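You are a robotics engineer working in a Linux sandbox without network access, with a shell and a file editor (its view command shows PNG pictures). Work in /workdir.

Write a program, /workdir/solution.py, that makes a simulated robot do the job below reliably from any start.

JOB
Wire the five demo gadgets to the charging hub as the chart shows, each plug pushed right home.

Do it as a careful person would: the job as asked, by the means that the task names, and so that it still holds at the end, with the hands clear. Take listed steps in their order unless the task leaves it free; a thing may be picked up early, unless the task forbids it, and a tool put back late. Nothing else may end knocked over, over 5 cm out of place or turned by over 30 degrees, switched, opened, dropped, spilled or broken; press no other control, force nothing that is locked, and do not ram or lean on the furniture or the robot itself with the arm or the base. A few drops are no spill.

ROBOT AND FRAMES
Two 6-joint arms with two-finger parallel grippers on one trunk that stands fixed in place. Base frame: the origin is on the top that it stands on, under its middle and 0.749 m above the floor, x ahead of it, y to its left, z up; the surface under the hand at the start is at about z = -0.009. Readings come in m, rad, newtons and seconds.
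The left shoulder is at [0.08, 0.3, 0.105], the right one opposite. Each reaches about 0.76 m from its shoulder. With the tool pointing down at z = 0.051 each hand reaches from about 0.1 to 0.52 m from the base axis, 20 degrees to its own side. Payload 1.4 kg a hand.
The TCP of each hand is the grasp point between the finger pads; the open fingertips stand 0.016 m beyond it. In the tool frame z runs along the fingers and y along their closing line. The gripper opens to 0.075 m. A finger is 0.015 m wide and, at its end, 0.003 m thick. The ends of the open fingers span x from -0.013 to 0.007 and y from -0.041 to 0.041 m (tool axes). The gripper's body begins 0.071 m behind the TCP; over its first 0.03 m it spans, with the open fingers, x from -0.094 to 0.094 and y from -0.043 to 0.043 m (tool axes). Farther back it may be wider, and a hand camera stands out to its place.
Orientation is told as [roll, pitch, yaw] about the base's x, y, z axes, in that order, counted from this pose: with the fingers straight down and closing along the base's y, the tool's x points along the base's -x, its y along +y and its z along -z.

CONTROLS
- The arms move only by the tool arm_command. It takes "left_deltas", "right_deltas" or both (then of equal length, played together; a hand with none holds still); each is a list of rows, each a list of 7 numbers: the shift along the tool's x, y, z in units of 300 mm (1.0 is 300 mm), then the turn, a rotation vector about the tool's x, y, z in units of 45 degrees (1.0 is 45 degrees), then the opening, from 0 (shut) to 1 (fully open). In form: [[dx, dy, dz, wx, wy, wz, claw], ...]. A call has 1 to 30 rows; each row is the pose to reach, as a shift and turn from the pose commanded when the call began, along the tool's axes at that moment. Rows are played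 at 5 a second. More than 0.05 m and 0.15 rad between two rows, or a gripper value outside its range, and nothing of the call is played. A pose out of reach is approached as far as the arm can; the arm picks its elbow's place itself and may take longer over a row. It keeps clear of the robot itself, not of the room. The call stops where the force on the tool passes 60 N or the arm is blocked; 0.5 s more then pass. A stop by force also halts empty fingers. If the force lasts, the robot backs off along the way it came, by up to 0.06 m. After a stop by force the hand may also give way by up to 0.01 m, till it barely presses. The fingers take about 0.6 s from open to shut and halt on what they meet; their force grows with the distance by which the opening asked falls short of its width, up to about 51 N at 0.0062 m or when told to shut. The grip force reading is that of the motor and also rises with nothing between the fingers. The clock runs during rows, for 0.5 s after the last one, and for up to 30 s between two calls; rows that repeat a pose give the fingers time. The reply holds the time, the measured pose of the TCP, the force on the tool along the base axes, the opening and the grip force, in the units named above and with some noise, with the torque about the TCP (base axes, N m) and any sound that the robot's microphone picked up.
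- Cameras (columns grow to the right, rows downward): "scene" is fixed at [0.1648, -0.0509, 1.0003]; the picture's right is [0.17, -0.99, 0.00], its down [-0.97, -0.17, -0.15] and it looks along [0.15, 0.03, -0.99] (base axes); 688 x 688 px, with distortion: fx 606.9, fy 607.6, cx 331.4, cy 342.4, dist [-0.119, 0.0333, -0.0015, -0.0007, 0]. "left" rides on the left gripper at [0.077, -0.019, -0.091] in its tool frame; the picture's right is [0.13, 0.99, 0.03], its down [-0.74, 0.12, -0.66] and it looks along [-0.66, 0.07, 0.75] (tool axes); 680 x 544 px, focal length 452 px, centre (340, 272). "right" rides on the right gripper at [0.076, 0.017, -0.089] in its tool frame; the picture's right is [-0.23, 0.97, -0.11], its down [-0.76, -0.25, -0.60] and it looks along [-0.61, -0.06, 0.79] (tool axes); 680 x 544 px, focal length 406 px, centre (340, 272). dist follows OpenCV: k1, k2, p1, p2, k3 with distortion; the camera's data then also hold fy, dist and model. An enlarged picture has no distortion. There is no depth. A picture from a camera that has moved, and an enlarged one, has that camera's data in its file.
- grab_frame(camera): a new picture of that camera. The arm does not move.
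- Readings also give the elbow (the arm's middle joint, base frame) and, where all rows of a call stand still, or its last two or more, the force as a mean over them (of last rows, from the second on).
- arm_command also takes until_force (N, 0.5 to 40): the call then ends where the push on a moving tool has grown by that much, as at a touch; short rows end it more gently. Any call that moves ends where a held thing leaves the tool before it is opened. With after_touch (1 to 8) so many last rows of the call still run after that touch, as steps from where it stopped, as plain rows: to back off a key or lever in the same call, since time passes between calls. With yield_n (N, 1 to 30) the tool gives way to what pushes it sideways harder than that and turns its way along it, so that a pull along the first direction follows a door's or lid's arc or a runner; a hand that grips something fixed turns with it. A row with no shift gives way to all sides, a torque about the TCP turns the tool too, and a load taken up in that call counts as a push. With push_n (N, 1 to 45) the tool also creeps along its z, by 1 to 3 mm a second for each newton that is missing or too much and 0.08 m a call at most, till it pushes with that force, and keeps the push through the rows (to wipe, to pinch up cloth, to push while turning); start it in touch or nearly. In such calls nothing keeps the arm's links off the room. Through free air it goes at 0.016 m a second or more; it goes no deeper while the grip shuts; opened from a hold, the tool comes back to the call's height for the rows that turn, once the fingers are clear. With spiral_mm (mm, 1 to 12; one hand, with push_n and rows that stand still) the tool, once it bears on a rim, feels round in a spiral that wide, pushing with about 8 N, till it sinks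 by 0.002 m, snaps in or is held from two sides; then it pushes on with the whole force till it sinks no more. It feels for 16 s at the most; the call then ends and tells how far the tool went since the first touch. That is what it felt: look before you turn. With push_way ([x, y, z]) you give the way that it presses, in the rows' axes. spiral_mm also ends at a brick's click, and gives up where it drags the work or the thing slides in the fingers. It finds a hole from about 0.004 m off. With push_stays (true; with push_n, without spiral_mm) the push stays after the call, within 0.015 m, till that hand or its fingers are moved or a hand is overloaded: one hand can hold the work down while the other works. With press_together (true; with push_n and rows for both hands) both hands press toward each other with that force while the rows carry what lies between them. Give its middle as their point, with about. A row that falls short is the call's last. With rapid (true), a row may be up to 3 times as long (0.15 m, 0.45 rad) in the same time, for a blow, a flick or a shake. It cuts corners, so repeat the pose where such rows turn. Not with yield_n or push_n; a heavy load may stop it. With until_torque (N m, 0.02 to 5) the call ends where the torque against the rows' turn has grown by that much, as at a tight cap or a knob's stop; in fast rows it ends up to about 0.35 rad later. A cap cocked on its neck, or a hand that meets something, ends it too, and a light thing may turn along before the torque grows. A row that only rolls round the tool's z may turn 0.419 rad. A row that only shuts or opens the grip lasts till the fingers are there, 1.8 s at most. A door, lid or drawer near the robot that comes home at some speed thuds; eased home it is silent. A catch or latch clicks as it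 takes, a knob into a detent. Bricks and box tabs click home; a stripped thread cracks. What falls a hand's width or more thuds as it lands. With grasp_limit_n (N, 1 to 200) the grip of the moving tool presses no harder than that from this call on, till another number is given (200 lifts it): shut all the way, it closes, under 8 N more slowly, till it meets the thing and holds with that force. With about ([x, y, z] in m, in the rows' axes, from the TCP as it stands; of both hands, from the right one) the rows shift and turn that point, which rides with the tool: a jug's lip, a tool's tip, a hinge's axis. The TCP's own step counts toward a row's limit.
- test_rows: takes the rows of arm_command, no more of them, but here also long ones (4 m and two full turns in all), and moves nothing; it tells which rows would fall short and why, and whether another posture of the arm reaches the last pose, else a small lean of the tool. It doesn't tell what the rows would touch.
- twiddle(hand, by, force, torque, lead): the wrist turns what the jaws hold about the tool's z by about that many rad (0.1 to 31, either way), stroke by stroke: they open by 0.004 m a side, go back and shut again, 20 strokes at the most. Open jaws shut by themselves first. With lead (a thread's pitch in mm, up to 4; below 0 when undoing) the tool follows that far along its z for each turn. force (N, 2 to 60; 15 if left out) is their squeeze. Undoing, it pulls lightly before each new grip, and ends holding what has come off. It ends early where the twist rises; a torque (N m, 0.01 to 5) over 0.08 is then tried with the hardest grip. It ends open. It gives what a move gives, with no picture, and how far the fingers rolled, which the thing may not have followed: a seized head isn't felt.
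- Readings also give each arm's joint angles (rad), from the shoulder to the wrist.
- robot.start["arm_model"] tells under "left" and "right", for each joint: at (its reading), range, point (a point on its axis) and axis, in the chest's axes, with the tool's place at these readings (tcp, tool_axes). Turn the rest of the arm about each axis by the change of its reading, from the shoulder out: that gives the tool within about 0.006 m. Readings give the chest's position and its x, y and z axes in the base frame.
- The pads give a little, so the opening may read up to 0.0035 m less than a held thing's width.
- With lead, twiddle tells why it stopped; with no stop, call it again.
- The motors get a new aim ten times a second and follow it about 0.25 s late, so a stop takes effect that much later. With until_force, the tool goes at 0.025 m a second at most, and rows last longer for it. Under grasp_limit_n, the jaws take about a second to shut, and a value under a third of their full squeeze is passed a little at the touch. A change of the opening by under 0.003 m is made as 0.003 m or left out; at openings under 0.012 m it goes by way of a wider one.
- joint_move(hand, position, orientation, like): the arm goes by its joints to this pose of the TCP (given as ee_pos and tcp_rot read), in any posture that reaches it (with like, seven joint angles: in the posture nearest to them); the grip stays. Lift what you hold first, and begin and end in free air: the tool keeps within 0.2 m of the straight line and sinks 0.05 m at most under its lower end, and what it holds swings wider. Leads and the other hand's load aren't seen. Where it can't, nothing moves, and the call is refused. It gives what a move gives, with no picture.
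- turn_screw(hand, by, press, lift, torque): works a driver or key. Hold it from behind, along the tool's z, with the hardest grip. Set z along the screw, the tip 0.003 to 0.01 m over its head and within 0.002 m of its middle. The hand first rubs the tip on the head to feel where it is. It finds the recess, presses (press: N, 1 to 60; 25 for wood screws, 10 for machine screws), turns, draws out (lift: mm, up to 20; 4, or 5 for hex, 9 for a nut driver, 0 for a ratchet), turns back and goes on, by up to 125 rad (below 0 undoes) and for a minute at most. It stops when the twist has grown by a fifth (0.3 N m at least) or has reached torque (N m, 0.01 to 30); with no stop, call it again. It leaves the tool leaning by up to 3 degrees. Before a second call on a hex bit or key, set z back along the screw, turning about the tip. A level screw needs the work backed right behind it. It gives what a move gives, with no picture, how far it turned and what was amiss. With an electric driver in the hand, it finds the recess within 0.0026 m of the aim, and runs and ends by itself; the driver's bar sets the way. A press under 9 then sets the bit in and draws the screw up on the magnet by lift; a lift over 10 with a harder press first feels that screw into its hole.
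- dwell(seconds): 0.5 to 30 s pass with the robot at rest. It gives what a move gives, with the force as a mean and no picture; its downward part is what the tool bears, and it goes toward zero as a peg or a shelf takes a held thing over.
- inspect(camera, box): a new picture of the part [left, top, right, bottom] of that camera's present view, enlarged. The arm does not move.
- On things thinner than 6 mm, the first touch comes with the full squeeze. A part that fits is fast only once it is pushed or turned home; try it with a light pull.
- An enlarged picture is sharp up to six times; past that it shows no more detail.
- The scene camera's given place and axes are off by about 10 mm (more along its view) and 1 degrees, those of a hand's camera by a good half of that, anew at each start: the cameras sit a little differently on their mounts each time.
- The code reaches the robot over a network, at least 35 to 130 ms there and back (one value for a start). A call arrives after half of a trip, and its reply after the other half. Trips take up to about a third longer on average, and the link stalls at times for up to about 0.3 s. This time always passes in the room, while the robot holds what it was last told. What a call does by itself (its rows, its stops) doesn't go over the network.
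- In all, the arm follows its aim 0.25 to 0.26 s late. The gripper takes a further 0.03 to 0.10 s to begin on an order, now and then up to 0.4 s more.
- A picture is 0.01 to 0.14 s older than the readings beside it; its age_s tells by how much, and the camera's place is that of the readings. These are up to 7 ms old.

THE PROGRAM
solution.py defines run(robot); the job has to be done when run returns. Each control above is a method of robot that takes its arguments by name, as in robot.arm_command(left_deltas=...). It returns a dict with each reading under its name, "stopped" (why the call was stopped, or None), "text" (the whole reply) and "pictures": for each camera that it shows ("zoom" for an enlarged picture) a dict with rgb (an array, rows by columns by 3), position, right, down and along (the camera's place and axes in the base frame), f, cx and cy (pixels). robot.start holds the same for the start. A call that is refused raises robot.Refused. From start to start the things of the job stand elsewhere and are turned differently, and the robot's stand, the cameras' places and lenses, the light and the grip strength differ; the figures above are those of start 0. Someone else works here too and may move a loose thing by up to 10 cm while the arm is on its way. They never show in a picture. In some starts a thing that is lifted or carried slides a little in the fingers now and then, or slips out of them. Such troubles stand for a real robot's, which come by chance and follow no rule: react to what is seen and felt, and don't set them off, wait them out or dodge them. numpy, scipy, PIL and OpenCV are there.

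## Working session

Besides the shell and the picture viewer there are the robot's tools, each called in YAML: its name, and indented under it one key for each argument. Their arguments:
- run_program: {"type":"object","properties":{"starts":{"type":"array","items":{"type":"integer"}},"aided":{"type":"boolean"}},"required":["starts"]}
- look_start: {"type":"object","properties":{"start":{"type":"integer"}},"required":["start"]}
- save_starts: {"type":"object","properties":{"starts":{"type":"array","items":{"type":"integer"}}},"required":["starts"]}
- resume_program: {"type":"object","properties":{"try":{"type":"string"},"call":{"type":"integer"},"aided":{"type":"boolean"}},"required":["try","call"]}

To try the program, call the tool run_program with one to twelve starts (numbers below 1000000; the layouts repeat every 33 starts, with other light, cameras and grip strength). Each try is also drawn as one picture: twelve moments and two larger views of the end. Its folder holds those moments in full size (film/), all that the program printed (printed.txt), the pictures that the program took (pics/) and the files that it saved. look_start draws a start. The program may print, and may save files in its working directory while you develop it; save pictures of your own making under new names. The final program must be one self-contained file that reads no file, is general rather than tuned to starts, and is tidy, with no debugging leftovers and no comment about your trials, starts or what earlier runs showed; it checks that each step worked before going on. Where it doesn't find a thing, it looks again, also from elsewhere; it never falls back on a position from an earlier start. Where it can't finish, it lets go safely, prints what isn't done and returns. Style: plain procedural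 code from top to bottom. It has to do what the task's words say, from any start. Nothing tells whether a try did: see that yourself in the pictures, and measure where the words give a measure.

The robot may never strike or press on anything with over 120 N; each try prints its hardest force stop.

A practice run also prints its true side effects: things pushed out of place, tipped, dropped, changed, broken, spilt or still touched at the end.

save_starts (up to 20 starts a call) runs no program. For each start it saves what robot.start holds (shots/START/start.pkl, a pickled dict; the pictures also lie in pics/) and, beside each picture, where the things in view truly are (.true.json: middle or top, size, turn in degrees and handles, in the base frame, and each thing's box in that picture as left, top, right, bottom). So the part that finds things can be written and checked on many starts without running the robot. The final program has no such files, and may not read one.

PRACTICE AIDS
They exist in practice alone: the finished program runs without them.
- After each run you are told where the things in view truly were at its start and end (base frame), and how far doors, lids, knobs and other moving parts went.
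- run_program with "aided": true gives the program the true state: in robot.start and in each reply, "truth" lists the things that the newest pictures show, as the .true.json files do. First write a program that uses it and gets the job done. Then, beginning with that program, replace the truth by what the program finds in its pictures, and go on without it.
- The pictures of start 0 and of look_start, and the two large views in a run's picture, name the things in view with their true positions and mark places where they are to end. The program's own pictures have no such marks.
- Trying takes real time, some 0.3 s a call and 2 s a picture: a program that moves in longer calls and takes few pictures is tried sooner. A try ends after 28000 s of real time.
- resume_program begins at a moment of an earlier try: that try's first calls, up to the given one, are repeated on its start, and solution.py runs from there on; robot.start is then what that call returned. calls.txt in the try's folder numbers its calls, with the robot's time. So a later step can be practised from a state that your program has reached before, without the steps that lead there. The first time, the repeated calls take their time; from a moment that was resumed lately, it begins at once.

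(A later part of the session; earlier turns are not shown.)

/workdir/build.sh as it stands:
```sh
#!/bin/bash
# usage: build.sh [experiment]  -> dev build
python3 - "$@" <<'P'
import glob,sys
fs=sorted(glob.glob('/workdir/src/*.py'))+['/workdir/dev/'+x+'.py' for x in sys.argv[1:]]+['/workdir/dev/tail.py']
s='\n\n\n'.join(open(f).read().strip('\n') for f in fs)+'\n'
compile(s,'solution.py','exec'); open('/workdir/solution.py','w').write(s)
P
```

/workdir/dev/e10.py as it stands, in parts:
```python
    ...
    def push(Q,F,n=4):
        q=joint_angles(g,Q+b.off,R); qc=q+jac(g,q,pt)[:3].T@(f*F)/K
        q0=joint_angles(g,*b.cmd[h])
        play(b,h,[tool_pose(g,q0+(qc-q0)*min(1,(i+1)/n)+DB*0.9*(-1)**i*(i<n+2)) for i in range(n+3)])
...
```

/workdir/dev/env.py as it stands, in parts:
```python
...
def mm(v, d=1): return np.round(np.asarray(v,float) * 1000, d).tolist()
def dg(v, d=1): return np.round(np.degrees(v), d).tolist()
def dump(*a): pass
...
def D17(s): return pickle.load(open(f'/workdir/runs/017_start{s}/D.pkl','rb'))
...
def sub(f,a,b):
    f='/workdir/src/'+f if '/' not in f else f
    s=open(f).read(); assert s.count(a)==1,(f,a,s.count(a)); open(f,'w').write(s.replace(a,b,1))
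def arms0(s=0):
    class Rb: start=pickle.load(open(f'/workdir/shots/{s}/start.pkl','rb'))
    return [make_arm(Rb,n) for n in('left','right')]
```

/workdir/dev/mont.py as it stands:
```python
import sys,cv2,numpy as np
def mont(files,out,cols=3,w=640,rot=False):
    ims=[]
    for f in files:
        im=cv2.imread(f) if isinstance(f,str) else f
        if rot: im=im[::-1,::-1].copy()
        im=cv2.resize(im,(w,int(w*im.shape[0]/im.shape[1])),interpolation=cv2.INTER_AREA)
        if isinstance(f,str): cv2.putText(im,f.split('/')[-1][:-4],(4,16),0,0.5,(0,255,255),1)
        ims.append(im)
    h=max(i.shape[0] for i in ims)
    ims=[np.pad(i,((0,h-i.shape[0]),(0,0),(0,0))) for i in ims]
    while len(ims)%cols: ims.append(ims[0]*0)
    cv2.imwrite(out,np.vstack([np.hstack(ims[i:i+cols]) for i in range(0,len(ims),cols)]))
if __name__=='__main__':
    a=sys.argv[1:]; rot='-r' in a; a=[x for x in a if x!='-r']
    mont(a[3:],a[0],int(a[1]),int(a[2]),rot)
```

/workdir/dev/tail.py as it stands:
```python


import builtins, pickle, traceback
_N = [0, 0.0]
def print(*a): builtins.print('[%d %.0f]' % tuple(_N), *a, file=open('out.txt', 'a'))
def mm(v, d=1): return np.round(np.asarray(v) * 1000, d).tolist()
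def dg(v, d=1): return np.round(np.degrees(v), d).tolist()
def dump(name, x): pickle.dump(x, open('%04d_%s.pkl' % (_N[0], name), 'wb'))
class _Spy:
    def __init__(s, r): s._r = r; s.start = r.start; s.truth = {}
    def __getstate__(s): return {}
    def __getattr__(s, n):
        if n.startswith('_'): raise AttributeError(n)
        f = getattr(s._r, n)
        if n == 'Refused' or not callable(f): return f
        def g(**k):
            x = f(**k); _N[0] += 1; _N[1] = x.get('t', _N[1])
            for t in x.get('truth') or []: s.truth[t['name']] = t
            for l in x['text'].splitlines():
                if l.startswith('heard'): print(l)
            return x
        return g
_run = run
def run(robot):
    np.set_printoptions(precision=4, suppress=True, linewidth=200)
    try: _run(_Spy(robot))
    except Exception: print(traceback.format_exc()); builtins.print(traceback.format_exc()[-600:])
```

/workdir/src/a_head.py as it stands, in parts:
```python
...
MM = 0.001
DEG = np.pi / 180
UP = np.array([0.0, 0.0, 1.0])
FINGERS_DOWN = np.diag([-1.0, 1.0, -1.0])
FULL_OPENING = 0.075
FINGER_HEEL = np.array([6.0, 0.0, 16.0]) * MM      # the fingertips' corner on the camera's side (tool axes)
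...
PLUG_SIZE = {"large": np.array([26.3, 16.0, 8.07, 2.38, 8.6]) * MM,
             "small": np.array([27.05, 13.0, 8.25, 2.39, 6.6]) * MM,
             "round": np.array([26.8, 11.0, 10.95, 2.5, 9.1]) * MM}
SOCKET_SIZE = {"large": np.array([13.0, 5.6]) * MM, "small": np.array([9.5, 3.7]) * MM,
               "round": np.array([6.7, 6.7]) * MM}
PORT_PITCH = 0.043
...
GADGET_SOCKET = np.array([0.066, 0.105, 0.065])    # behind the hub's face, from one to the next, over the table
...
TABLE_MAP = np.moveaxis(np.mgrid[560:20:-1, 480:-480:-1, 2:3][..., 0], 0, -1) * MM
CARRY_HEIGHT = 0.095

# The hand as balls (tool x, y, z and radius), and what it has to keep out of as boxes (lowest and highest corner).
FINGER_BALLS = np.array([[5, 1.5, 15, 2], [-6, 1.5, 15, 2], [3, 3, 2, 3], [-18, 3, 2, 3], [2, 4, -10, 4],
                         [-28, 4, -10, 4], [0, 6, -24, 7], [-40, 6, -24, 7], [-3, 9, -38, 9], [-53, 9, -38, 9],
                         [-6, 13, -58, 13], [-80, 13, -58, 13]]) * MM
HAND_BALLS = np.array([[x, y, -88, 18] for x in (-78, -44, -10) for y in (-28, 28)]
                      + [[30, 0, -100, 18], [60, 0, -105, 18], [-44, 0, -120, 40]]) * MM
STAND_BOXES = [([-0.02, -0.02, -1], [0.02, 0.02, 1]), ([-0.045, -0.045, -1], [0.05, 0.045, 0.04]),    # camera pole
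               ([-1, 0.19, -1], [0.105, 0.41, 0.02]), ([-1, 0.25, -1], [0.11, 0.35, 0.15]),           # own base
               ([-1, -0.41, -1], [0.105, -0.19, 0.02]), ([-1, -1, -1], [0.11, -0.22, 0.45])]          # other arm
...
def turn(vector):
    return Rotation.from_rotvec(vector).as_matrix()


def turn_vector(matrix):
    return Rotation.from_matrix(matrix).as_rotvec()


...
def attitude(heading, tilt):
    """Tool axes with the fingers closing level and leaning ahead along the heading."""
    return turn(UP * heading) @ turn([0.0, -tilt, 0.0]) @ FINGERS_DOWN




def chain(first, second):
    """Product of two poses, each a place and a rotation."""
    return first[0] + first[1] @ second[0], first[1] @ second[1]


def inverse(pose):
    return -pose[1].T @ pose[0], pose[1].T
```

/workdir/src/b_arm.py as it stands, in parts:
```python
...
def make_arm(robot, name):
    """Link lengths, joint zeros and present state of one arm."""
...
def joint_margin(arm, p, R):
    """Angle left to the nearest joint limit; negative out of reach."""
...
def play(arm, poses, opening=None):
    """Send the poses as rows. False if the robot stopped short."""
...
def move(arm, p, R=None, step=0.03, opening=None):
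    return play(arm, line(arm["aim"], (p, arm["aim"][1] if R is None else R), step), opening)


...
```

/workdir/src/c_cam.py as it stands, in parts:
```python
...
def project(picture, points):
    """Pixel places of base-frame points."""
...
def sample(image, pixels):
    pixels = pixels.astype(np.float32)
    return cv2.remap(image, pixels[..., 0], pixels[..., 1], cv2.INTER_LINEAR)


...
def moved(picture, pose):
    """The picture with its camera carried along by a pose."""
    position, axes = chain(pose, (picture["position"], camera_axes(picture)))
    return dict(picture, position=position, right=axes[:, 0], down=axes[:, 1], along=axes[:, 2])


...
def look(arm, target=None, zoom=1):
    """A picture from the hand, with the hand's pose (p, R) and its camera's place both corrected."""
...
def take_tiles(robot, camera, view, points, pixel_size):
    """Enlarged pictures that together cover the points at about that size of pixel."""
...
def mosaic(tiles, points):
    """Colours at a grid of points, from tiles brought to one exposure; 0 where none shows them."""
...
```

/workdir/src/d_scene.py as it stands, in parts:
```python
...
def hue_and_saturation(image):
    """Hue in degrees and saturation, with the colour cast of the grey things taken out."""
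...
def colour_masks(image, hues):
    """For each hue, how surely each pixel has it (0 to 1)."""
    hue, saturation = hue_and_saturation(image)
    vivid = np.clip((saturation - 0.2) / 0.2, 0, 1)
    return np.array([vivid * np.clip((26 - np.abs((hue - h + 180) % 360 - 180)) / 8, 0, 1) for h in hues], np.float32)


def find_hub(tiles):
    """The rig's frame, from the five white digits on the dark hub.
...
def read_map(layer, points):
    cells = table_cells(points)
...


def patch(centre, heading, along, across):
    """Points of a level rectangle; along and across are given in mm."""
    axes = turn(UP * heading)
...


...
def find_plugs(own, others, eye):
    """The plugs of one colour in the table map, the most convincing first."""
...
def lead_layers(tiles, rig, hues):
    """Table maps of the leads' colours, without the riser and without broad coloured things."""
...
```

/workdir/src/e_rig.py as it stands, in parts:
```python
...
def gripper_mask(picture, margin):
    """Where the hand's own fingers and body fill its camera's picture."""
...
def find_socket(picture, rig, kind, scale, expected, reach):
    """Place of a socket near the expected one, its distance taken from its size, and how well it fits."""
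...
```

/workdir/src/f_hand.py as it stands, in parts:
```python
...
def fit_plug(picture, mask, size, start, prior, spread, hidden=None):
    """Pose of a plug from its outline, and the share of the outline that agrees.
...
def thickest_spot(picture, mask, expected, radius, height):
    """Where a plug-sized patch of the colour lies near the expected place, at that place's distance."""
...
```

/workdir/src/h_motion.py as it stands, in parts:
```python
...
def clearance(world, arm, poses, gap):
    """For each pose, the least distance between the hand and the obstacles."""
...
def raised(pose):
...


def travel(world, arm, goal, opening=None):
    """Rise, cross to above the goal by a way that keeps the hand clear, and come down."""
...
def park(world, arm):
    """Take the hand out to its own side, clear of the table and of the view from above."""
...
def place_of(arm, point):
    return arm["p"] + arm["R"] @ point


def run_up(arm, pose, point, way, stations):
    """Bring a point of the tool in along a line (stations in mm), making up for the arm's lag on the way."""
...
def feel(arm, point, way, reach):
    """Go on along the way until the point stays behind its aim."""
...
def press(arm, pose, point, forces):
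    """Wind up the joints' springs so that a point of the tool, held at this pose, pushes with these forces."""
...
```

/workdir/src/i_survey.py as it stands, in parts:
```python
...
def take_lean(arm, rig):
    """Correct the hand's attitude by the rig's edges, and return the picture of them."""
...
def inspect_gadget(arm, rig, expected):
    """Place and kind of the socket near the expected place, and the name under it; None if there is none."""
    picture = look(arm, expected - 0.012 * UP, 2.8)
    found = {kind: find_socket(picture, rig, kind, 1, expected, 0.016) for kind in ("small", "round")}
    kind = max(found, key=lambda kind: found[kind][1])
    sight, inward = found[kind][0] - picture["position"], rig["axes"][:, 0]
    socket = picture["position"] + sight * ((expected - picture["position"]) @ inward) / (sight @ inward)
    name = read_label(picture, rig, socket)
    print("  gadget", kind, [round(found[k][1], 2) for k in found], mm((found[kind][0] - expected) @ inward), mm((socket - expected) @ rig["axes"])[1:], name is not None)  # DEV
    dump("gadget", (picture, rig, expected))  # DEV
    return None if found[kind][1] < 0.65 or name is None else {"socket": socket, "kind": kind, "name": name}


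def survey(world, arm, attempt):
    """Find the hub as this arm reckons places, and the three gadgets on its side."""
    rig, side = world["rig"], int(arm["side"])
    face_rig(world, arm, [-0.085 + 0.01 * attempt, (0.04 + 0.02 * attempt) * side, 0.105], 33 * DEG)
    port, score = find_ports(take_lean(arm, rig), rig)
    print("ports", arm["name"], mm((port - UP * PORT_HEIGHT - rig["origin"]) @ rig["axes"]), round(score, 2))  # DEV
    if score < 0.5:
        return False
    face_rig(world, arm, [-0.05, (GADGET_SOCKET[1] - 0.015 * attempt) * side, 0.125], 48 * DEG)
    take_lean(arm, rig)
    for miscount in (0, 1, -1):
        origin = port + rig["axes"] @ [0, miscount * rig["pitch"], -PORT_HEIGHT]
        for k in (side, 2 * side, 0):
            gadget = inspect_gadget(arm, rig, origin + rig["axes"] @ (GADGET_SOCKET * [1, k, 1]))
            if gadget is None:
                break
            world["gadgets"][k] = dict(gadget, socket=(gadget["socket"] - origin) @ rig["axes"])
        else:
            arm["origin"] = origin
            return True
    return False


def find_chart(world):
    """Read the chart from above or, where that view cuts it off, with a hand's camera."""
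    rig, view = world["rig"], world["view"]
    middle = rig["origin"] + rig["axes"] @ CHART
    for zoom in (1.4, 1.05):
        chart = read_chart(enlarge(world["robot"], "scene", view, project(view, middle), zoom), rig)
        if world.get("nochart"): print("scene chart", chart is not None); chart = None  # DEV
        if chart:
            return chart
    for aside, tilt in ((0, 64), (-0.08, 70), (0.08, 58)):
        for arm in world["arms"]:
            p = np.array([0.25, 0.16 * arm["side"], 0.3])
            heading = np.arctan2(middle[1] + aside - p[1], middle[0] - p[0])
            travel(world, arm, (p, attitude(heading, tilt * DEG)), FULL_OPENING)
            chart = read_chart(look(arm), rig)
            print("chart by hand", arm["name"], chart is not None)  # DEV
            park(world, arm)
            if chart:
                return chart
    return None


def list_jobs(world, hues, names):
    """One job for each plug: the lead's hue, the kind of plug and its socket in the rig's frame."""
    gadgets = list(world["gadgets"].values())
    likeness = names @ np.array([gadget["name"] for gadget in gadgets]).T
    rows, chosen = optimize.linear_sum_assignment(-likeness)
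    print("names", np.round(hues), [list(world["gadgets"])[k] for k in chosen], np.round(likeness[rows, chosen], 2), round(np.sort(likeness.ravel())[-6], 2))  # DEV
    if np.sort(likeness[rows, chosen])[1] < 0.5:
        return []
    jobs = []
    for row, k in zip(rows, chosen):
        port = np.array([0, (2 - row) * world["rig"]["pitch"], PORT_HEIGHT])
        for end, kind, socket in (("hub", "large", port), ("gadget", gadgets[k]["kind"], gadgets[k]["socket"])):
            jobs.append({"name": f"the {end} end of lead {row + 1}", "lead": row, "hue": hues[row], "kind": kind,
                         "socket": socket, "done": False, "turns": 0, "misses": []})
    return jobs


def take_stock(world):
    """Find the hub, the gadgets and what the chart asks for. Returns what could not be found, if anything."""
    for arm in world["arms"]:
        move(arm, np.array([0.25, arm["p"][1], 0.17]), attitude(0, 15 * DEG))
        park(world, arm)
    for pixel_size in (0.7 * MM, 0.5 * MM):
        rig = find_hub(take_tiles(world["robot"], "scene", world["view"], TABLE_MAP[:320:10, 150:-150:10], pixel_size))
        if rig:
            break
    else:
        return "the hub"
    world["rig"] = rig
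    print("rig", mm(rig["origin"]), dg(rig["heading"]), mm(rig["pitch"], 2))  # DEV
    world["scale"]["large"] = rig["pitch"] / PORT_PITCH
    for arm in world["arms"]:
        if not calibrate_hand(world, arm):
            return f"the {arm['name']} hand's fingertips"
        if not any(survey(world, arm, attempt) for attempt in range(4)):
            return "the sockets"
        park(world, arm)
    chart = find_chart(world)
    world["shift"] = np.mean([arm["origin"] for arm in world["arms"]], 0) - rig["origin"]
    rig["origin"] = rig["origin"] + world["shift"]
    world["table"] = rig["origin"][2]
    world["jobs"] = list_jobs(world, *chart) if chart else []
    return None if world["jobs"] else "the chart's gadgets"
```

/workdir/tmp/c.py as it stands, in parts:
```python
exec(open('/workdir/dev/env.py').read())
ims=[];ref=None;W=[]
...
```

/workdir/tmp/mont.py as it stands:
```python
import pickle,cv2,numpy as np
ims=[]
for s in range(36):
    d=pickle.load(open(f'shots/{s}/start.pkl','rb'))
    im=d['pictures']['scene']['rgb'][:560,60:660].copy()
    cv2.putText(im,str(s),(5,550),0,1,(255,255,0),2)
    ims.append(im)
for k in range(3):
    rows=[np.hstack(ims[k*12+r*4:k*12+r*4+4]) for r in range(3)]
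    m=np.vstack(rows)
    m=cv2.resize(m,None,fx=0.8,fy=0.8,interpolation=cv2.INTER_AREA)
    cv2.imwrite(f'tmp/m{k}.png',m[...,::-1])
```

View /workdir/tmp/a.png

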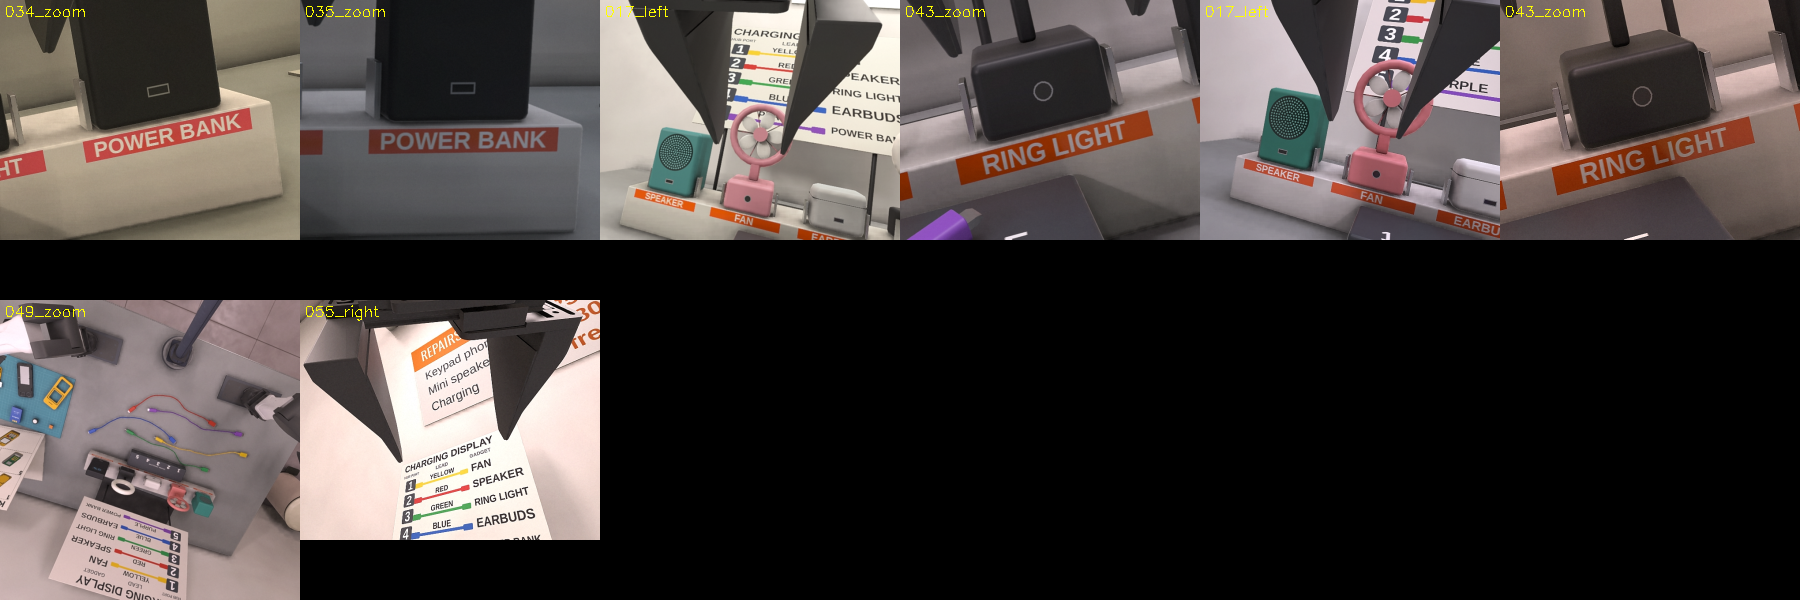

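```bash
cd /workdir && tail -4 runs/021_start31/calls.txt | cut -c1-100; grep 'by hand' runs/021_start31/out.txt | tail -2; ls runs/021_start31/pics | grep png | tr '\n' ' '; python3 dev/mont.py tmp/a.png 6 300 -r $(ls runs/021_start31/pics/*t.png | tail -6) $(ls runs/021_start0/pics/*t.png | tail -2) $(ls runs/021_start25/pics/*t.png | tail -2) $(ls runs/021_start17/pics/*t.png | tail -1) $(ls runs/021_start27/pics/*t.png | tail -1)
```

```text
56 90.4 s arm_command
57 94.0 s arm_command
58 94.0 s grab_frame
59 97.6 s arm_command
[55 87] chart by hand left False
[58 94] chart by hand right True
000_left.png 000_right.png 000_scene.png 006_zoom.png 007_zoom.png 010_zoom.png 012_zoom.png 015_left.png 017_left.png 018_zoom.png 019_zoom.png 020_zoom.png 021_zoom.png 022_zoom.png 025_left.png 028_left.png 029_zoom.png 030_zoom.png 031_zoom.png 035_zoom.png 037_zoom.png 040_right.png 042_right.png 043_zoom.png 044_zoom.png 045_zoom.png 048_zoom.png 049_zoom.png 051_left.png 055_right.png 059_left.png 063_right.png 067_left.png 071_right.png 
```

View /workdir/tmp/a.png

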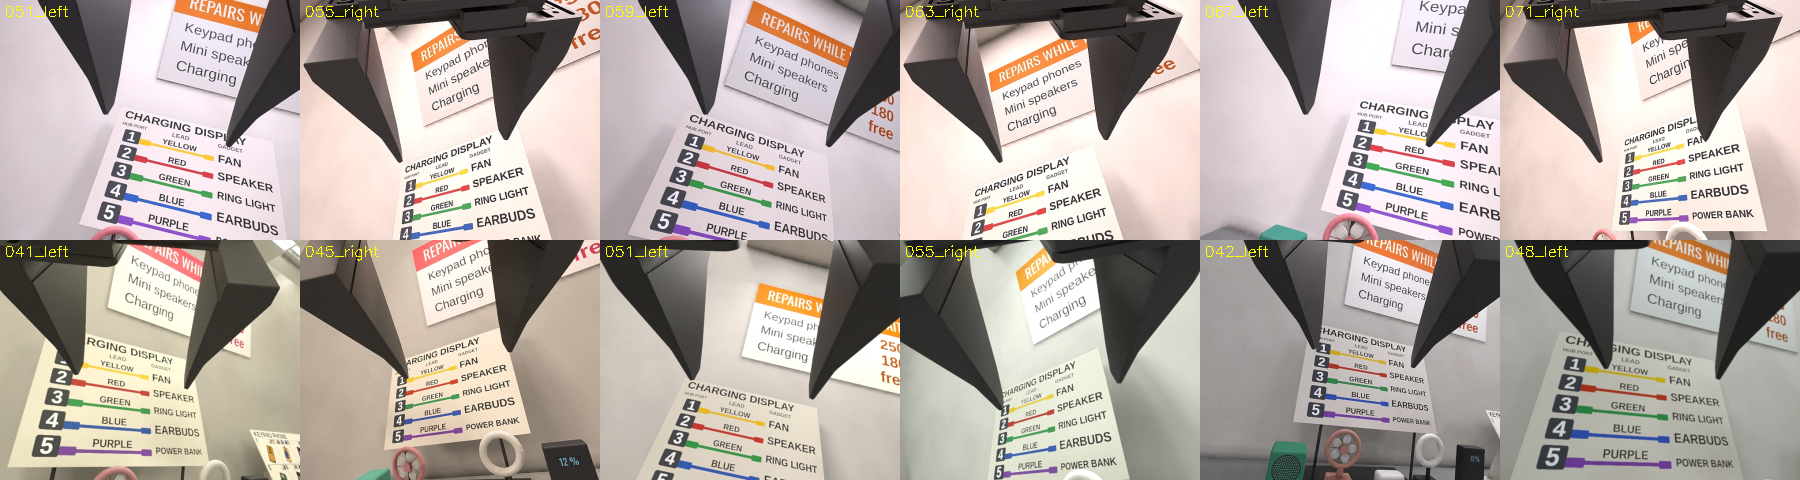

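```bash
cd /workdir && cat > src/j_plan.py <<'E'
# ---------------------------------------------------------------- choosing the next step

def plug_size(world, kind):
    return PLUG_SIZE[kind] * world["scale"][kind]


def socket_place(world, job):
    return world["rig"]["origin"] + world["rig"]["axes"] @ job["socket"]


def other_end(world, job):
    return next(other for other in world["jobs"] if other["lead"] == job["lead"] and other is not job)


def note_plugs(world, layers, eye):
    """Add the plugs in these table maps to those known of each lead."""
    for plugs, own in zip(world["plugs"], layers):
        for plug in find_plugs(own, np.clip(layers.sum(0) - own, 0, 1), eye)[:3]:
            plug["pose"] = np.r_[plug["centre"][:2], world["table"] + 0.004], turn(UP * plug["heading"])
            plugs.append(plug)


def look_from_above(world):
    """Find the leads and their plugs as they lie now."""
    for arm in world["arms"]:
        park(world, arm)
    rig, shift = world["rig"], world["shift"] * [1, 1, 0]
    area = TABLE_MAP[::10, 30:-30:10]
    area = area[(area - rig["origin"]) @ rig["axes"][:, 0] < 0.08]
    tiles = [moved(tile, (shift, np.eye(3))) for tile in take_tiles(world["robot"], "scene", world["view"], area - shift, 0.8 * MM)]
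    world["tiles"], world["layers"] = tiles, lead_layers(tiles, rig, world["hues"])
    world["plugs"] = [[] for _ in world["hues"]]
    note_plugs(world, world["layers"], tiles[0]["position"])
    dump("table", {k: v for k, v in world.items() if k not in ("robot", "arms", "view", "layers")})  # DEV


def look_with_hands(world):
    """Search the table with the hands' cameras, for plugs that can't be seen from above."""
    for arm in world["arms"]:
        for x, y, heading in ((0.3, 0.33, 0), (0.3, 0.1, 50), (0.14, 0.08, 80), (0.25, -0.02, 70)):
            pose = np.array([x, y * arm["side"], 0.15]), attitude(-heading * DEG * arm["side"], 5 * DEG)
            if joint_margin(arm, *pose) > 0.05 and clearance(world, arm, [pose], FULL_OPENING)[0] > 0.02:
                travel(world, arm, pose, FULL_OPENING)
                picture = look(arm)
                note_plugs(world, lead_layers([picture], world["rig"], world["hues"]), picture["position"])
        park(world, arm)


def failures(job, plug, way):
    """How often this plug, lying here, has failed in this way."""
    return sum(tried == way and np.linalg.norm(place - plug["centre"]) < 0.025 for place, tried in job["misses"])


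def plug_of(world, job):
    """The plug on the table that belongs to the job, or None."""
    def doubt(end, plug):
        if plug is None:
            return 2.5
        if end["done"]:
            return np.linalg.norm((plug["centre"] - socket_place(world, end))[:2]) / 0.02 - 1
        misfit = abs(plug["width"] - plug_size(world, end["kind"])[1]) / 0.003
        return min(misfit, 1) + 2 * (1.75 - plug["score"]) + 0.9 * failures(end, plug, "not there")

    plugs, other = world["plugs"][job["lead"]] + [None], other_end(world, job)
    pairs = [(a, b) for a in plugs for b in plugs if not a or not b or np.linalg.norm(a["centre"] - b["centre"]) > 0.014]
    return min(pairs, key=lambda pair: doubt(job, pair[0]) + doubt(other, pair[1]))[0]


def clutter(world, job, pose, length=16, width=12):
    """Share of the table round a place that other leads cover."""
    area = patch(pose[0], np.arctan2(pose[1][1, 0], pose[1][0, 0]), np.arange(-length, length + 1, 2), np.arange(-width, width + 1, 2))
    return sum(read_map(layer, area).mean() for lead, layer in enumerate(world["layers"]) if lead != job["lead"])


def awkwardness(world, job, plug):
    """Low for a plug that lies free, on a lead that lies on top of the others or across the hub."""
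    rig, own = world["rig"], world["layers"][job["lead"]]
    joined = cv2.morphologyEx(own, cv2.MORPH_CLOSE, cv2.getStructuringElement(cv2.MORPH_ELLIPSE, (11, 11)))
    buried = np.sum((joined > 0.5) & (world["layers"].sum(0) - own > 0.5))
    on_hub = read_map(own, patch(rig["origin"], rig["heading"], np.arange(12, 50), np.arange(-100, 100))).sum() > 100
    return job["turns"] + min(buried / 60, 1) + 8 * clutter(world, job, plug["pose"]) - on_hub


def grip_pose(tilt, reverse=False):
    """The hand's pose on a plug, in the plug's frame."""
    R = attitude(np.pi * reverse, tilt)
    return HEEL_ON_PLUG * [1 - 2 * reverse, 1, 1] - R @ FINGER_HEEL, R


def hover_pose(pose):
    """From here the hand's camera sees what the hand is about to take."""
    return pose[0] + 0.045 * UP, pose[1] @ turn([0, 10 * DEG, 0])


def strain(world, arm, pose, gap):
    """How near a grasp comes to the joints' limits and to obstacles; infinite if it can't be made."""
    poses = [pose, hover_pose(pose), raised(pose)]
    margin = min(joint_margin(arm, *each) for each in poses)
    if margin < 0.1:
        return np.inf
    room = np.min(clearance(world, arm, poses, gap) - [0.002, 0.008, 0.015])
    return np.inf if room < 0 else 3 * max(0.35 - margin, 0) + 80 * max(0.012 - room, 0)


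def plugging_grips(world, job):
    """The arms and grips that can bring the job's plug to its socket, each with a cost."""
    rig, grips = world["rig"], []
    for arm in world["arms"]:
        for tilt, cost in PLUGGING_TILTS[job["kind"] == "large"]:
            grip = grip_pose(tilt * DEG)
            poses = [chain((socket_place(world, job) + rig["axes"] @ offset, rig["axes"]), grip)
                     for offset in ([0.02, 0, 0.02], [-0.06, -0.03 * arm["side"], 0.02])]
            margin = min(joint_margin(arm, *pose) for pose in poses + [raised(poses[1])])
            grips.append((margin, cost + 3 * max(0.45 - margin, 0), arm, grip))
    least = min(0.2, max(grip[0] for grip in grips))
    return [grip[1:] for grip in grips if grip[0] >= least]


def laying_places(world, job, plug):
    """Poses in which the plug could be laid down for a better grip, the most promising first."""
    rig, other = world["rig"], other_end(world, job)
    anchor = socket_place(world, other) - 0.05 * rig["axes"][:, 0]
    places = []
    for u in np.arange(-0.07, -0.2, -0.025):
        for v in np.arange(-0.25, 0.26, 0.025):
            for heading in np.arange(-120, 121, 20) * DEG:
                pose = chain((rig["origin"], rig["axes"]), (np.array([u, v, 0.004]), turn(UP * heading)))
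                if not other["done"] or np.linalg.norm(pose[0] - 0.035 * pose[1][:, 0] - anchor) < CORD_REACH:
                    way = np.linalg.norm(pose[0] - socket_place(world, job)) + 0.5 * np.linalg.norm(pose[0] - plug["centre"])
                    places.append((10 * clutter(world, job, pose, 24, 20) + 0.3 * abs(heading) + 4 * way, pose))
    return [pose for _, pose in sorted(places, key=lambda place: place[0])]


def plan_step(world, job, plug):
    """The best way to take the plug: straight to its socket, or to a better place by its body or its cord."""
    gap = plug_size(world, job["kind"])[1] + FINGER_PLAY
    direct = plugging_grips(world, job)
    crowded = 15 * clutter(world, job, plug["pose"], 14, 9)
    ways = [(cost + crowded, "plug in", arm, plug["pose"], grip) for cost, arm, grip in direct]
    for arm in world["arms"]:
        for tilt, reverse in ((0, False), (0, True), (20, False), (20, True), (38, False), (38, True)):
            grip = grip_pose(tilt * DEG, reverse)
            ways.append((1 + 0.2 * reverse + 0.005 * tilt + crowded, "shift", arm, plug["pose"], grip))
            for k in range(3, len(plug["cord"]) - 2, 3):
                ahead = plug["cord"][k - 2] - plug["cord"][k + 2]
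                spot = np.r_[plug["cord"][k][:2], plug["pose"][0][2]], turn(UP * np.arctan2(ahead[1], ahead[0]))
                if read_map(world["layers"][job["lead"]], plug["cord"][k - 1:k + 2]).mean() > 0.4:
                    ways.append((2 + 0.03 * k + 0.01 * tilt + 15 * clutter(world, job, spot, 10, 9), "tug", arm, spot, grip))
    steps = []
    for cost, action, arm, spot, grip in ways:
        cost += strain(world, arm, chain(spot, grip), gap) + 0.8 * failures(job, plug, (action, arm["name"]))
        if cost < np.inf:
            steps.append({"cost": cost, "action": action, "arm": arm, "spot": spot, "grip": grip})
    steps.sort(key=lambda step: step["cost"])
    if steps and steps[0]["action"] == "plug in":
        return steps[0]
    places = laying_places(world, job, plug)
    handy = [place for place in places[:400]
             if any(all(cost + strain(world, arm, chain((place[0], place[1] @ turn(UP * off)), grip), gap) < 0.8 + direct_least(direct)
                        for off in (-0.3, 0.3)) for cost, arm, grip in direct)]
    for step in steps[:30]:
        if step["action"] != "plug in":
            hold = chain(inverse(plug["pose"]), chain(step["spot"], step["grip"]))
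            if step["action"] == "tug":
                back = min(np.linalg.norm(step["spot"][0] - plug["pose"][0]), 0.1)
                hold = chain((np.array([-back, 0, 0]), np.eye(3)), step["grip"])
            choices = [(0.004 * k, place) for k, place in enumerate(handy)] + [(1.5 + 0.001 * k, place) for k, place in enumerate(places[::3])]
            extra, step["lay"] = next(((extra, chain(place, hold)) for extra, place in choices
                                       if strain(world, step["arm"], chain(place, hold), gap) < 0.7), (np.inf, None))
            step["cost"] += extra
    best = min(steps[:30], key=lambda step: step["cost"], default=None)
    return best if best and best["cost"] < np.inf else None


def direct_least(direct):
    return min(cost for cost, _, _ in direct)
E
cat > src/k_act.py <<'E'
# ---------------------------------------------------------------- taking, laying down and plugging in

def set_fingers(arm, opening):
    play(arm, [arm["aim"]] * 3, opening)


def lead_mask(world, job, picture):
    return colour_masks(picture["rgb"], [world["hues"][job["lead"]]])[0]


def nearly_level(pose):
    """The pose with its slope limited."""
    level = turn(UP * np.arctan2(pose[1][1, 0], pose[1][0, 0]))
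    return pose[0], level @ turn(np.clip(turn_vector(level.T @ pose[1]), -8 * DEG, 8 * DEG))


def spot_plug(world, arm, job, expected):
    """Pose of the job's plug under the hovering hand; None if it isn't there."""
    picture = look(arm, expected[0], 1.5)
    mask, size = lead_mask(world, job, picture), plug_size(world, job["kind"])
    spot = thickest_spot(picture, mask, expected[0], 0.045, size[2])
    dump("spot", (picture, world["hues"][job["lead"]], size, expected))  # DEV
    if spot is None:
        print("  no spot")  # DEV
        return None
    spread = np.r_[0.02, 0.02, 0.01, np.array([10, 6, 15]) * DEG]
    own, other = (fit_plug(picture, mask, plug_size(world, end["kind"]), (spot, expected[1]), expected, spread)
                  for end in (job, other_end(world, job)))
    print("  spot", mm((own[0] - expected[0]) @ expected[1]), dg(turn_vector(expected[1].T @ own[1])), own[2], other[2])  # DEV
    return own[:2] if own[2] > max(0.3, other[2] - 0.1) else None


def held_plug(world, job, picture, held):
    """Pose of the plug in the hand's frame, starting from where it was; None if the fingers don't hold it."""
    hand, size = (picture["p"], picture["R"]), plug_size(world, job["kind"])
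    if abs(picture["gap"] + PAD_GIVE - size[1]) > 0.0015:
        print("  gap wrong", mm(picture["gap"]))  # DEV
        return None
    start, spread = chain(hand, held), np.r_[0.005, 0.002, 0.004, np.array([3, 8, 3]) * DEG]
    *pose, agreement = fit_plug(picture, lead_mask(world, job, picture), size, start, start, spread, gripper_mask(picture, 0.001))
    dump("held", (picture, world["hues"][job["lead"]], size, start))  # DEV
    h = chain(inverse(pose), hand); print("  held heel", mm(h[0] + h[1] @ FINGER_HEEL), dg(turn_vector(h[1] @ FINGERS_DOWN)), agreement, "gap", mm(picture["gap"]))  # DEV
    return chain(inverse(hand), pose) if agreement > 0.3 else None


def grip_error(held, grip):
    """How far the plug sits from where it should in the fingers; up to 1 is good."""
    p, R = inverse(held)
    along, _, up = p + R @ FINGER_HEEL - (grip[0] + grip[1] @ FINGER_HEEL)
    return max(abs(along) / 0.0035, up / 0.0018, np.linalg.norm(turn_vector(R.T @ grip[1])) / (8 * DEG))


def take_plug(world, arm, job, pose, grip, tolerance):
    """Close the fingers on the plug's body with their tips on the table. Returns its pose in the hand, or None."""
    for attempt in range(3):
        size = plug_size(world, job["kind"])
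        p, R = chain(nearly_level(pose), grip)
        if min(joint_margin(arm, p, R), joint_margin(arm, *raised((p, R)))) < 0.02:
            print("  out of reach")  # DEV
            return None
        move(arm, p + 0.016 * UP, R, 0.012, size[1] + FINGER_PLAY)
        picture = look(arm, pose[0], 2.6)
        spread = np.r_[0.006, 0.006, 0.006, np.array([4, 3, 4]) * DEG]
        before = pose  # DEV
        *pose, agreement = fit_plug(picture, lead_mask(world, job, picture), size, pose, pose, spread, gripper_mask(picture, 0.001))
        print("  refit", mm((pose[0] - before[0]) @ before[1]), dg(turn_vector(before[1].T @ pose[1])), agreement); dump("refit", (picture, world["hues"][job["lead"]], size, before))  # DEV
        grasp = chain(nearly_level(pose), grip)
        if agreement < 0.3 or joint_margin(arm, *grasp) < 0.02:
            return None
        run_up(arm, grasp, FINGER_HEEL, -UP, (-15, -11, -7, -3))
        feel(arm, FINGER_HEEL, -UP, 0.012)
        set_fingers(arm, 0)
        scale = (arm["gap"] + PAD_GIVE) / PLUG_SIZE[job["kind"]][1]
        if abs(scale - 1) < SCALE_RANGE[job["kind"]]:
            world["scale"][job["kind"]] = scale
            held = held_plug(world, job, look(arm, place_of(arm, FINGER_HEEL), 3.2), inverse(grip))
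            if held and grip_error(held, grip) < tolerance * (1 + 0.3 * attempt):
                return held
            pose = chain((arm["p"], arm["R"]), held) if held else pose
        else: print("  gap", mm(arm["gap"]))  # DEV
        set_fingers(arm, size[1] + FINGER_PLAY)
    return None


def take_cord(world, arm, job, spot, grip):
    """Close the fingers on the job's cord near this spot."""
    picture = look(arm, spot[0], 1.5)
    across = np.arange(-35, 35.1, 0.5)
    area = patch(spot[0], np.arctan2(spot[1][1, 0], spot[1][0, 0]), np.arange(-4, 5), across)
    cover = ndimage.gaussian_filter1d(sample(lead_mask(world, job, picture), project(picture, area)).mean(0), 3)
    best = np.argmax(cover - 0.005 * np.abs(across))
    print("  cord at", across[best], cover[best])  # DEV
    if cover[best] < 0.3:
        return False
    set_fingers(arm, 0.018)
    run_up(arm, chain((area[4, best], spot[1]), grip), FINGER_HEEL, -UP, (-25, -17, -12))
    feel(arm, FINGER_HEEL, -UP, 0.03)
    set_fingers(arm, 0)
    print("  cord gap", mm(arm["gap"]))  # DEV
    return 0.0005 < arm["gap"] < 0.005


def let_go(arm):
    """Open the fingers a little and draw them back along their length."""
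    set_fingers(arm, max(arm["gap"] + 0.01, 0.016))
    move(arm, arm["aim"][0] - 0.03 * arm["aim"][1][:, 2], step=0.01)


def lay_down(world, arm, pose):
    travel(world, arm, (pose[0] + 0.014 * UP, pose[1]))
    feel(arm, FINGER_HEEL, -UP, 0.03)
    let_go(arm)


def plugging_pose(world, arm, job, held, tip_place):
    """The tool's pose that holds the plug square to the sockets with its tip here, and that tip in the tool's frame."""
    size, axes = plug_size(world, job["kind"]), world["rig"]["axes"]
    tip = chain((np.zeros(3), arm["lean"]), chain(held, (np.array([size[0] / 2 + size[4], 0, 0]), np.eye(3))))
    return chain((tip_place, axes), inverse(tip)), tip[0]


def sighting_offset(world, arm, job, held):
    """Where to hold the plug's tip so that the camera sees the socket over the plug, between the fingers."""
    size = plug_size(world, job["kind"])
    eye = (arm["camera"]["position"] + arm["camera shift"] - held[0]) @ held[1]
    face = size[0] / 2 + size[4] + 0.006
    notch = np.array([0, 0, (size[2] + SOCKET_SIZE[job["kind"]][1]) / 2 + 0.0015])
    stretch = (face - eye[0]) / (size[0] / 2 - np.array([0, 0.01, 0]) - eye[0])
    return world["rig"]["axes"] @ ((eye + (notch - eye) * stretch) * [0, -1, -1])


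def push_home(world, arm, job, socket, tip):
    """Feel into the socket and push. True once the plug has snapped in; otherwise the plug is drawn back."""
    inward, left, _ = world["rig"]["axes"].T
    (p, R), start = arm["aim"], place_of(arm, tip)
    metal = plug_size(world, job["kind"])[4]

    def resting():
        return p + inward * ((place_of(arm, tip) - start) @ inward), R

    def where(): return mm((place_of(arm, tip) - socket) @ world["rig"]["axes"])  # DEV
    arm["heard"] = arm["heard"].replace("snap", "")
    feel(arm, tip, inward, metal + 0.004)
    print("  touch", where(), spy(world, arm, job, "touch"))  # DEV
    for sway in (1, 2):
        press(arm, resting(), tip, [2 * inward + sway * k * left for k in (0, 0.5, 1, 0.3, -0.5, -1, -0.3, 0)])
        print("  sway", where(), spy(world, arm, job, "sway"))  # DEV
    log = []  # DEV
    for force in (4, 7, 10, 13, 16, 20):
        if "snap" not in arm["heard"]:
            press(arm, resting(), tip, [force * inward] * 2)
            log.append((force, *where()))  # DEV
    print("  push", *log, spy(world, arm, job, "push"))  # DEV
    press(arm, resting(), tip, [3 * inward])
    press(arm, resting(), tip, [0 * inward])
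    print("  rest", where(), spy(world, arm, job, "rest"))  # DEV
    if "snap" in arm["heard"]:
        return True
    move(arm, p - 0.008 * inward, R, 0.003)
    return False


def plug_in(world, arm, job, held, grip):
    """Bring the held plug to its socket and push it home."""
    rig, kind = world["rig"], job["kind"]
    inward, aside = rig["axes"][:, 0], -np.sign(arm["camera"]["position"][1])
    expected = arm["origin"] + rig["axes"] @ job["socket"]
    for offset in ([-35, 24 * aside, 20], [-35, -26 * aside, 30], [-45, 10 * aside, 40]):
        travel(world, arm, plugging_pose(world, arm, job, held, expected + rig["axes"] @ offset * MM)[0])
        held = held_plug(world, job, take_lean(arm, rig), held)
        if held is None:
            return False
        picture = look(arm, expected, 3.5)
        socket, score = find_socket(picture, rig, kind, world["scale"][kind], expected, 0.017)
        print("  socket", mm((socket - expected) @ rig["axes"]), round(float(score), 2)); dump("first", (picture, rig, kind, world["scale"][kind], expected))  # DEV
        if score > 0.75:
            break
    else:
        return False
    for trial in SOCKET_TRIALS:
        pose, tip = plugging_pose(world, arm, job, held, socket + sighting_offset(world, arm, job, held))
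        run_up(arm, pose, tip, inward, (-18, -14, -11, -8, -6))
        picture = look(arm, socket - 0.008 * UP, 3.2)
        held = held_plug(world, job, picture, held)
        if held is None or grip_error(held, grip) > 2:
            return False
        seen, score = find_socket(picture, rig, kind, world["scale"][kind], socket, 0.006)
        print("  close", mm((seen - socket) @ rig["axes"]), round(float(score), 2)); dump("close", (picture, rig, kind, world["scale"][kind], socket, seen, held))  # DEV
        if score > 0.6:
            socket = seen
        pose, tip = plugging_pose(world, arm, job, held, socket + rig["axes"] @ trial)
        run_up(arm, pose, tip, inward, (-18, -14, -11, -8.5, -6.5, -4.5, -3))
        if push_home(world, arm, job, socket, tip):
            return True
    return False


def carry_out(world, job, plug, step):
    """Do one planned step, and note where it failed."""
    arm, grip, action = step["arm"], step["grip"], step["action"]
    arm["lean"] = np.eye(3)
    grasp = chain(step["spot"], grip)
    travel(world, arm, hover_pose(grasp), 0.03)
    if action == "tug":
        held = take_cord(world, arm, job, step["spot"], grip)
    else:
        pose = spot_plug(world, arm, job, plug["pose"])
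        if pose is None:
            job["misses"].append((plug["centre"], "not there"))
        held = pose and take_plug(world, arm, job, pose, grip, 1 if action == "plug in" else 2.5)
    if not held:
        job["misses"].append((plug["centre"], (action, arm["name"])))
        let_go(arm)
    elif action != "plug in":
        lay_down(world, arm, step["lay"])
    elif plug_in(world, arm, job, held, grip):
        job["done"] = True
        let_go(arm)
    else:
        job["misses"].append((plug["centre"], (action, arm["name"])))
        places = (chain(place, grip) for place in laying_places(world, job, plug))
        lay_down(world, arm, next((pose for pose in places if strain(world, arm, pose, 0.025) < 0.5), grasp))
E
cat > src/l_run.py <<'E'
# ---------------------------------------------------------------- the job

def wire_up(world):
    """Plug in the hub ends and then the gadget ends, looking at the table anew before each step."""
    while True:
        look_from_above(world)
        pending = [job for job in world["jobs"] if not job["done"] and job["turns"] < MOST_TURNS]
        pending = [job for job in pending if job["kind"] == "large"] or pending
        if not pending:
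            return
        if not any(plug_of(world, job) for job in pending):
            print("LOOK WITH HANDS")  # DEV
            look_with_hands(world)
        plugs = [(job, plug_of(world, job)) for job in pending]
        job, plug = min(plugs, key=lambda pair: awkwardness(world, *pair) if pair[1] else np.inf)
        job["turns"] += 1
        step = plug and plan_step(world, job, plug)
        report(world, job, plug, step, plugs)  # DEV
        if step:
            carry_out(world, job, plug, step)
        print("RESULT", job["name"], job["done"])  # DEV


def run(robot):
    world = {"robot": robot, "arms": [make_arm(robot, name) for name in ("left", "right")],
             "view": robot.start["pictures"]["scene"], "table": 0.0, "scale": dict.fromkeys(PLUG_SIZE, 1.0),
             "gadgets": {}, "jobs": []}
    missing = take_stock(world)
    if missing:
        print(f"Nothing is wired: could not find {missing}.")
    else:
        wire_up(world)
    for arm in world["arms"]:
        park(world, arm)
    for job in world["jobs"]:
        if not job["done"]:
            print(f"Not plugged in: {job['name']}.")
E
python3 - <<'E'
exec(open('/workdir/dev/env.py').read())
sub('a_head.py','CARRY_HEIGHT = 0.095\n','''CARRY_HEIGHT = 0.095
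HEEL_ON_PLUG = np.array([-6.8, 0.0, -4.0]) * MM    # where the fingers' heel belongs, from the middle of a plug's body
PLUGGING_TILTS = {True: ((36, 0), (29, 0.3), (42, 0.3)), False: ((43, 0),)}
FINGER_PLAY = 0.008
PAD_GIVE = 0.0014
SCALE_RANGE = {"large": 0.08, "small": 0.07, "round": 0.12}
CORD_REACH = 0.19
SOCKET_TRIALS = np.array([[0, 0, 0], [0, 0, 0.8], [0, 0, -0.8], [0, 0, 0], [0, 0, 1.6], [0, 0, -1.6]]) * MM
MOST_TURNS = 4
''')
sub('i_survey.py','((0, 64), (-0.08, 70), (0.08, 58))','((0, 60), (-0.06, 55), (0.03, 65))')
sub('i_survey.py','''"lead": row, "hue": hues[row], "kind"''','''"lead": row, "kind"''')
sub('i_survey.py','def list_jobs(world, hues, names):','def list_jobs(world, names):')
sub('i_survey.py',"the lead's hue, the kind","its lead, the kind")
sub('i_survey.py','np.round(hues)','np.round(world["hues"])')
sub('i_survey.py','''    chart = find_chart(world)
''','''    chart = find_chart(world)
    if chart is None:
        return "the chart"
    print("chart hues", np.round(chart[0]))  # DEV
    world["hues"] = lead_hues(tiles, rig, chart[0])
''')
sub('i_survey.py','list_jobs(world, *chart) if chart else []','list_jobs(world, chart[1])')
sub('i_survey.py','''        rig = find_hub(take_tiles(world["robot"], "scene", world["view"], TABLE_MAP[:320:10, 150:-150:10], pixel_size))
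''','''        tiles = take_tiles(world["robot"], "scene", world["view"], TABLE_MAP[60:480:10, 150:-150:10], pixel_size)
        rig = find_hub(tiles)
''')
sub('i_survey.py','[round(found[k][1], 2) for k in found]','[round(float(found[k][1]), 2) for k in found]')
sub('i_survey.py','[-0.05, (GADGET_SOCKET[1] - 0.015 * attempt) * side, 0.125]','[-0.07, (GADGET_SOCKET[1] - 0.015 * attempt) * side, 0.125]')
open('src/d_scene.py','a').write('''

def lead_hues(tiles, rig, printed):
    """The hues of the leads on the table that are nearest to those printed on the chart."""
    hue, saturation = hue_and_saturation(mosaic(tiles, TABLE_MAP))
    hues = []
    for shade, layer in zip(printed, lead_layers(tiles, rig, printed)):
        apart = (hue[(layer > 0) & (saturation > 0.4) & (np.abs(TABLE_MAP[..., 1]) < 0.28)] - shade + 180) % 360 - 180
        hues.append(shade + np.median(apart) if len(apart) > 100 else shade)
    return hues
''')
open('dev/tail.py','a').write('''
COL=['yellow','red','green','blue','purple']
def tru(world, job):
    t = world['robot'].truth.get('%s %s plug' % (COL[job['lead']], job['kind']))
    return t and (mm(t['centre'], 0), round((t['yaw'] + 270) % 360 - 180), t['tilt'])
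def spy(world, arm, job, tag):
    if not SPY: return ''
    dump(tag, look(arm, place_of(arm, FINGER_HEEL) - 0.005 * UP, 2.2))
    return tru(world, job)
def report(world, job, plug, step, plugs):
    print('JOB', COL[job['lead']], job['kind'], 'turn', job['turns'], plug and (mm(plug['centre'][:2], 0), dg(plug['heading'], 0), mm(plug['width']), round(float(plug['score']), 2)), 'truth', tru(world, job),
          step and (step['action'], step['arm']['name'], round(float(step['cost']), 2), dg(turn_vector(step['grip'][1] @ FINGERS_DOWN), 0), step.get('lay') and (mm(step['lay'][0][:2], 0), dg(np.arctan2(-step['lay'][1][0, 1], step['lay'][1][1, 1]), 0))))
SPY=1
''')
s=open('dev/tail.py').read()
s=s.replace("def print(*a): builtins.print('[%d %.0f]' % tuple(_N), *a, file=open('out.txt', 'a'))","def print(*a): builtins.print('[%d %.0f]' % tuple(_N), ' '.join(map(str, a)).replace(',', '').replace('.0 ', ' ').replace('.0]', ']'), file=open('out.txt', 'a'))")
open('dev/tail.py','w').write(s)
E
cat > dev/t3.py <<'E'
exec(open('/workdir/dev/env.py').read())
COL=['yellow','red','green','blue','purple']
def mkworld(s):
    D=D17(s); rig=find_hub(D['tiles'])
    w={"arms":arms0(s),"table":-0.004,"scale":dict.fromkeys(PLUG_SIZE,1.0),"rig":rig}
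    w['scale']['large']=rig['pitch']/PORT_PITCH
    w['gadgets']={k:{'name':np.eye(5)[i],'kind':'round' if k%2 else 'small','socket':GADGET_SOCKET*[1,k,1]} for i,k in enumerate((1,2,-1,0,-2))}
    w['hues']=lead_hues(D['tiles'],rig,[50,5,135,225,270]); w['jobs']=list_jobs(w,np.eye(5))
    w['layers']=lead_layers(D['tiles'],rig,w['hues']); w['plugs']=[[] for _ in range(5)]; note_plugs(w,w['layers'],D['tiles'][0]['position'])
    return w,D
if __name__=='__main__':
  for s in map(int,sys.argv[1:]):
    w,D=mkworld(s); T={t['name']:t for t in D['truth']}
    for job in w['jobs'][::2]:
        p=plug_of(w,job); t0=time.time(); st=p and plan_step(w,job,p); t=T.get(COL[job['lead']]+' large plug')
        print(s,COL[job['lead']],p and (mm(p['centre'][:2],0),dg(p['heading'],0),t and mm(np.linalg.norm((p['centre']-t['centre'])[:2]),0),round(float(awkwardness(w,job,p)),2)),st and (st['action'],st['arm']['name'],round(float(st['cost']),2),dg(turn_vector(st['grip'][1]@FINGERS_DOWN),0),st.get('lay') and (mm(st['lay'][0][:2],0),dg(np.arctan2(-st['lay'][1][0,1],st['lay'][1][1,1]),0))),'%.1fs'%(time.time()-t0))
E
python3 dev/t3.py 0 2 18 25 31 | tr -d ",'" | sed 's/\.0\([] )]\)/\1/g'
```

```text
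names [ 47.   5. 135. 224. 271.] [1 2 -1 0 -2] [1. 1. 1. 1. 1.] 0.0
0 yellow ([333 187] 108 12 0.45) (tug right 3.19 [0 -20 0] ([192 1] 13)) 0.9s
0 red ([99 142] 137 14 0.85) (plug in right 0.3 [0 -42 0] None) 0.1s
0 green ([349 84] 104 9 2.33) (tug left 4.1 [59 -0 170] ([221 -23] -147)) 0.9s
0 blue ([280 157] 87 12 0.25) (plug in right 0 [0 -36 0] None) 0.1s
0 purple ([318 232] 71 12 0.1) (plug in right 0.83 [0 -42 0] None) 0.1s
names [ 46.  -1. 132. 221. 271.] [1 2 -1 0 -2] [1. 1. 1. 1. 1.] 0.0
2 yellow ([360 92] 116 8 0.13) (shift left 1.42 [31 -0 177] ([331 55] -144)) 0.8s
2 red ([145 62] 115 9 0.12) (plug in right 0 [0 -36 0] None) 0.1s
2 green ([345 15] 107 6 0) (plug in right 1.04 [0 -29 0] None) 0.1s
2 blue ([275 -55] 123 5 0.22) (plug in right 0 [0 -36 0] None) 0.1s
2 purple ([297 107] 45 8 0) (plug in right 0 [0 -36 0] None) 0.1s
names [ 43.  -4. 129. 221. 268.] [1 2 -1 0 -2] [1. 1. 1. 1. 1.] 0.0
18 yellow ([267 228] 102 22 0.1) (plug in right 0.59 [0 -42 0] None) 0.1s
18 red ([111 167] 91 22 0.02) (plug in right 1.22 [0 -42 0] None) 0.1s
18 green ([347 49] 90 21 0) (tug right 3.02 [0 -20 0] ([180 -51] 19)) 0.8s
18 blue ([335 3] 89 21 1.22) None 0.8s
18 purple ([230 223] 77 21 0) (plug in right 0.04 [0 -36 0] None) 0.1s
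names [ 46.   3. 132. 223. 272.] [1 2 -1 0 -2] [1. 1. 1. 1. 1.] 0.0
25 yellow ([387 272] 73 8 0.03) (plug in left 0.06 [0 -36 0] None) 0.1s
25 red ([121 250] 108 8 0) (tug left 2.6 [0 0 180] ([197 122] -173)) 0.8s
25 green ([342 209] 102 8 0.36) (shift left 1.42 [0 0 180] ([291 134] -153)) 0.9s
25 blue ([249 228] 87 8 0) (plug in right 0.3 [0 -42 0] None) 0.1s
25 purple ([356 314] 89 7 -1) (plug in left 0.38 [0 -36 0] None) 0.0s
names [ 48.   6. 136. 226. 274.] [1 2 -1 0 -2] [1. 1. 1. 1. 1.] 0.0
31 yellow ([300 382] 93 27 1) (plug in left 0 [0 -36 0] None) 0.1s
31 red ([219 217] 75 27 1) (plug in right 0.77 [0 -42 0] None) 0.1s
31 green ([406 261] 89 28 0) (tug left 3.04 [0 0 180] ([224 116] -161)) 0.8s
31 blue ([326 96] 62 27 0) (plug in right 0 [0 -36 0] None) 0.1s
31 purple ([227 328] 96 27 0) (plug in left 0.9 [0 -29 0] None) 0.1s
```

```bash
cd /workdir
./build.sh
```

```text
(no output)
```

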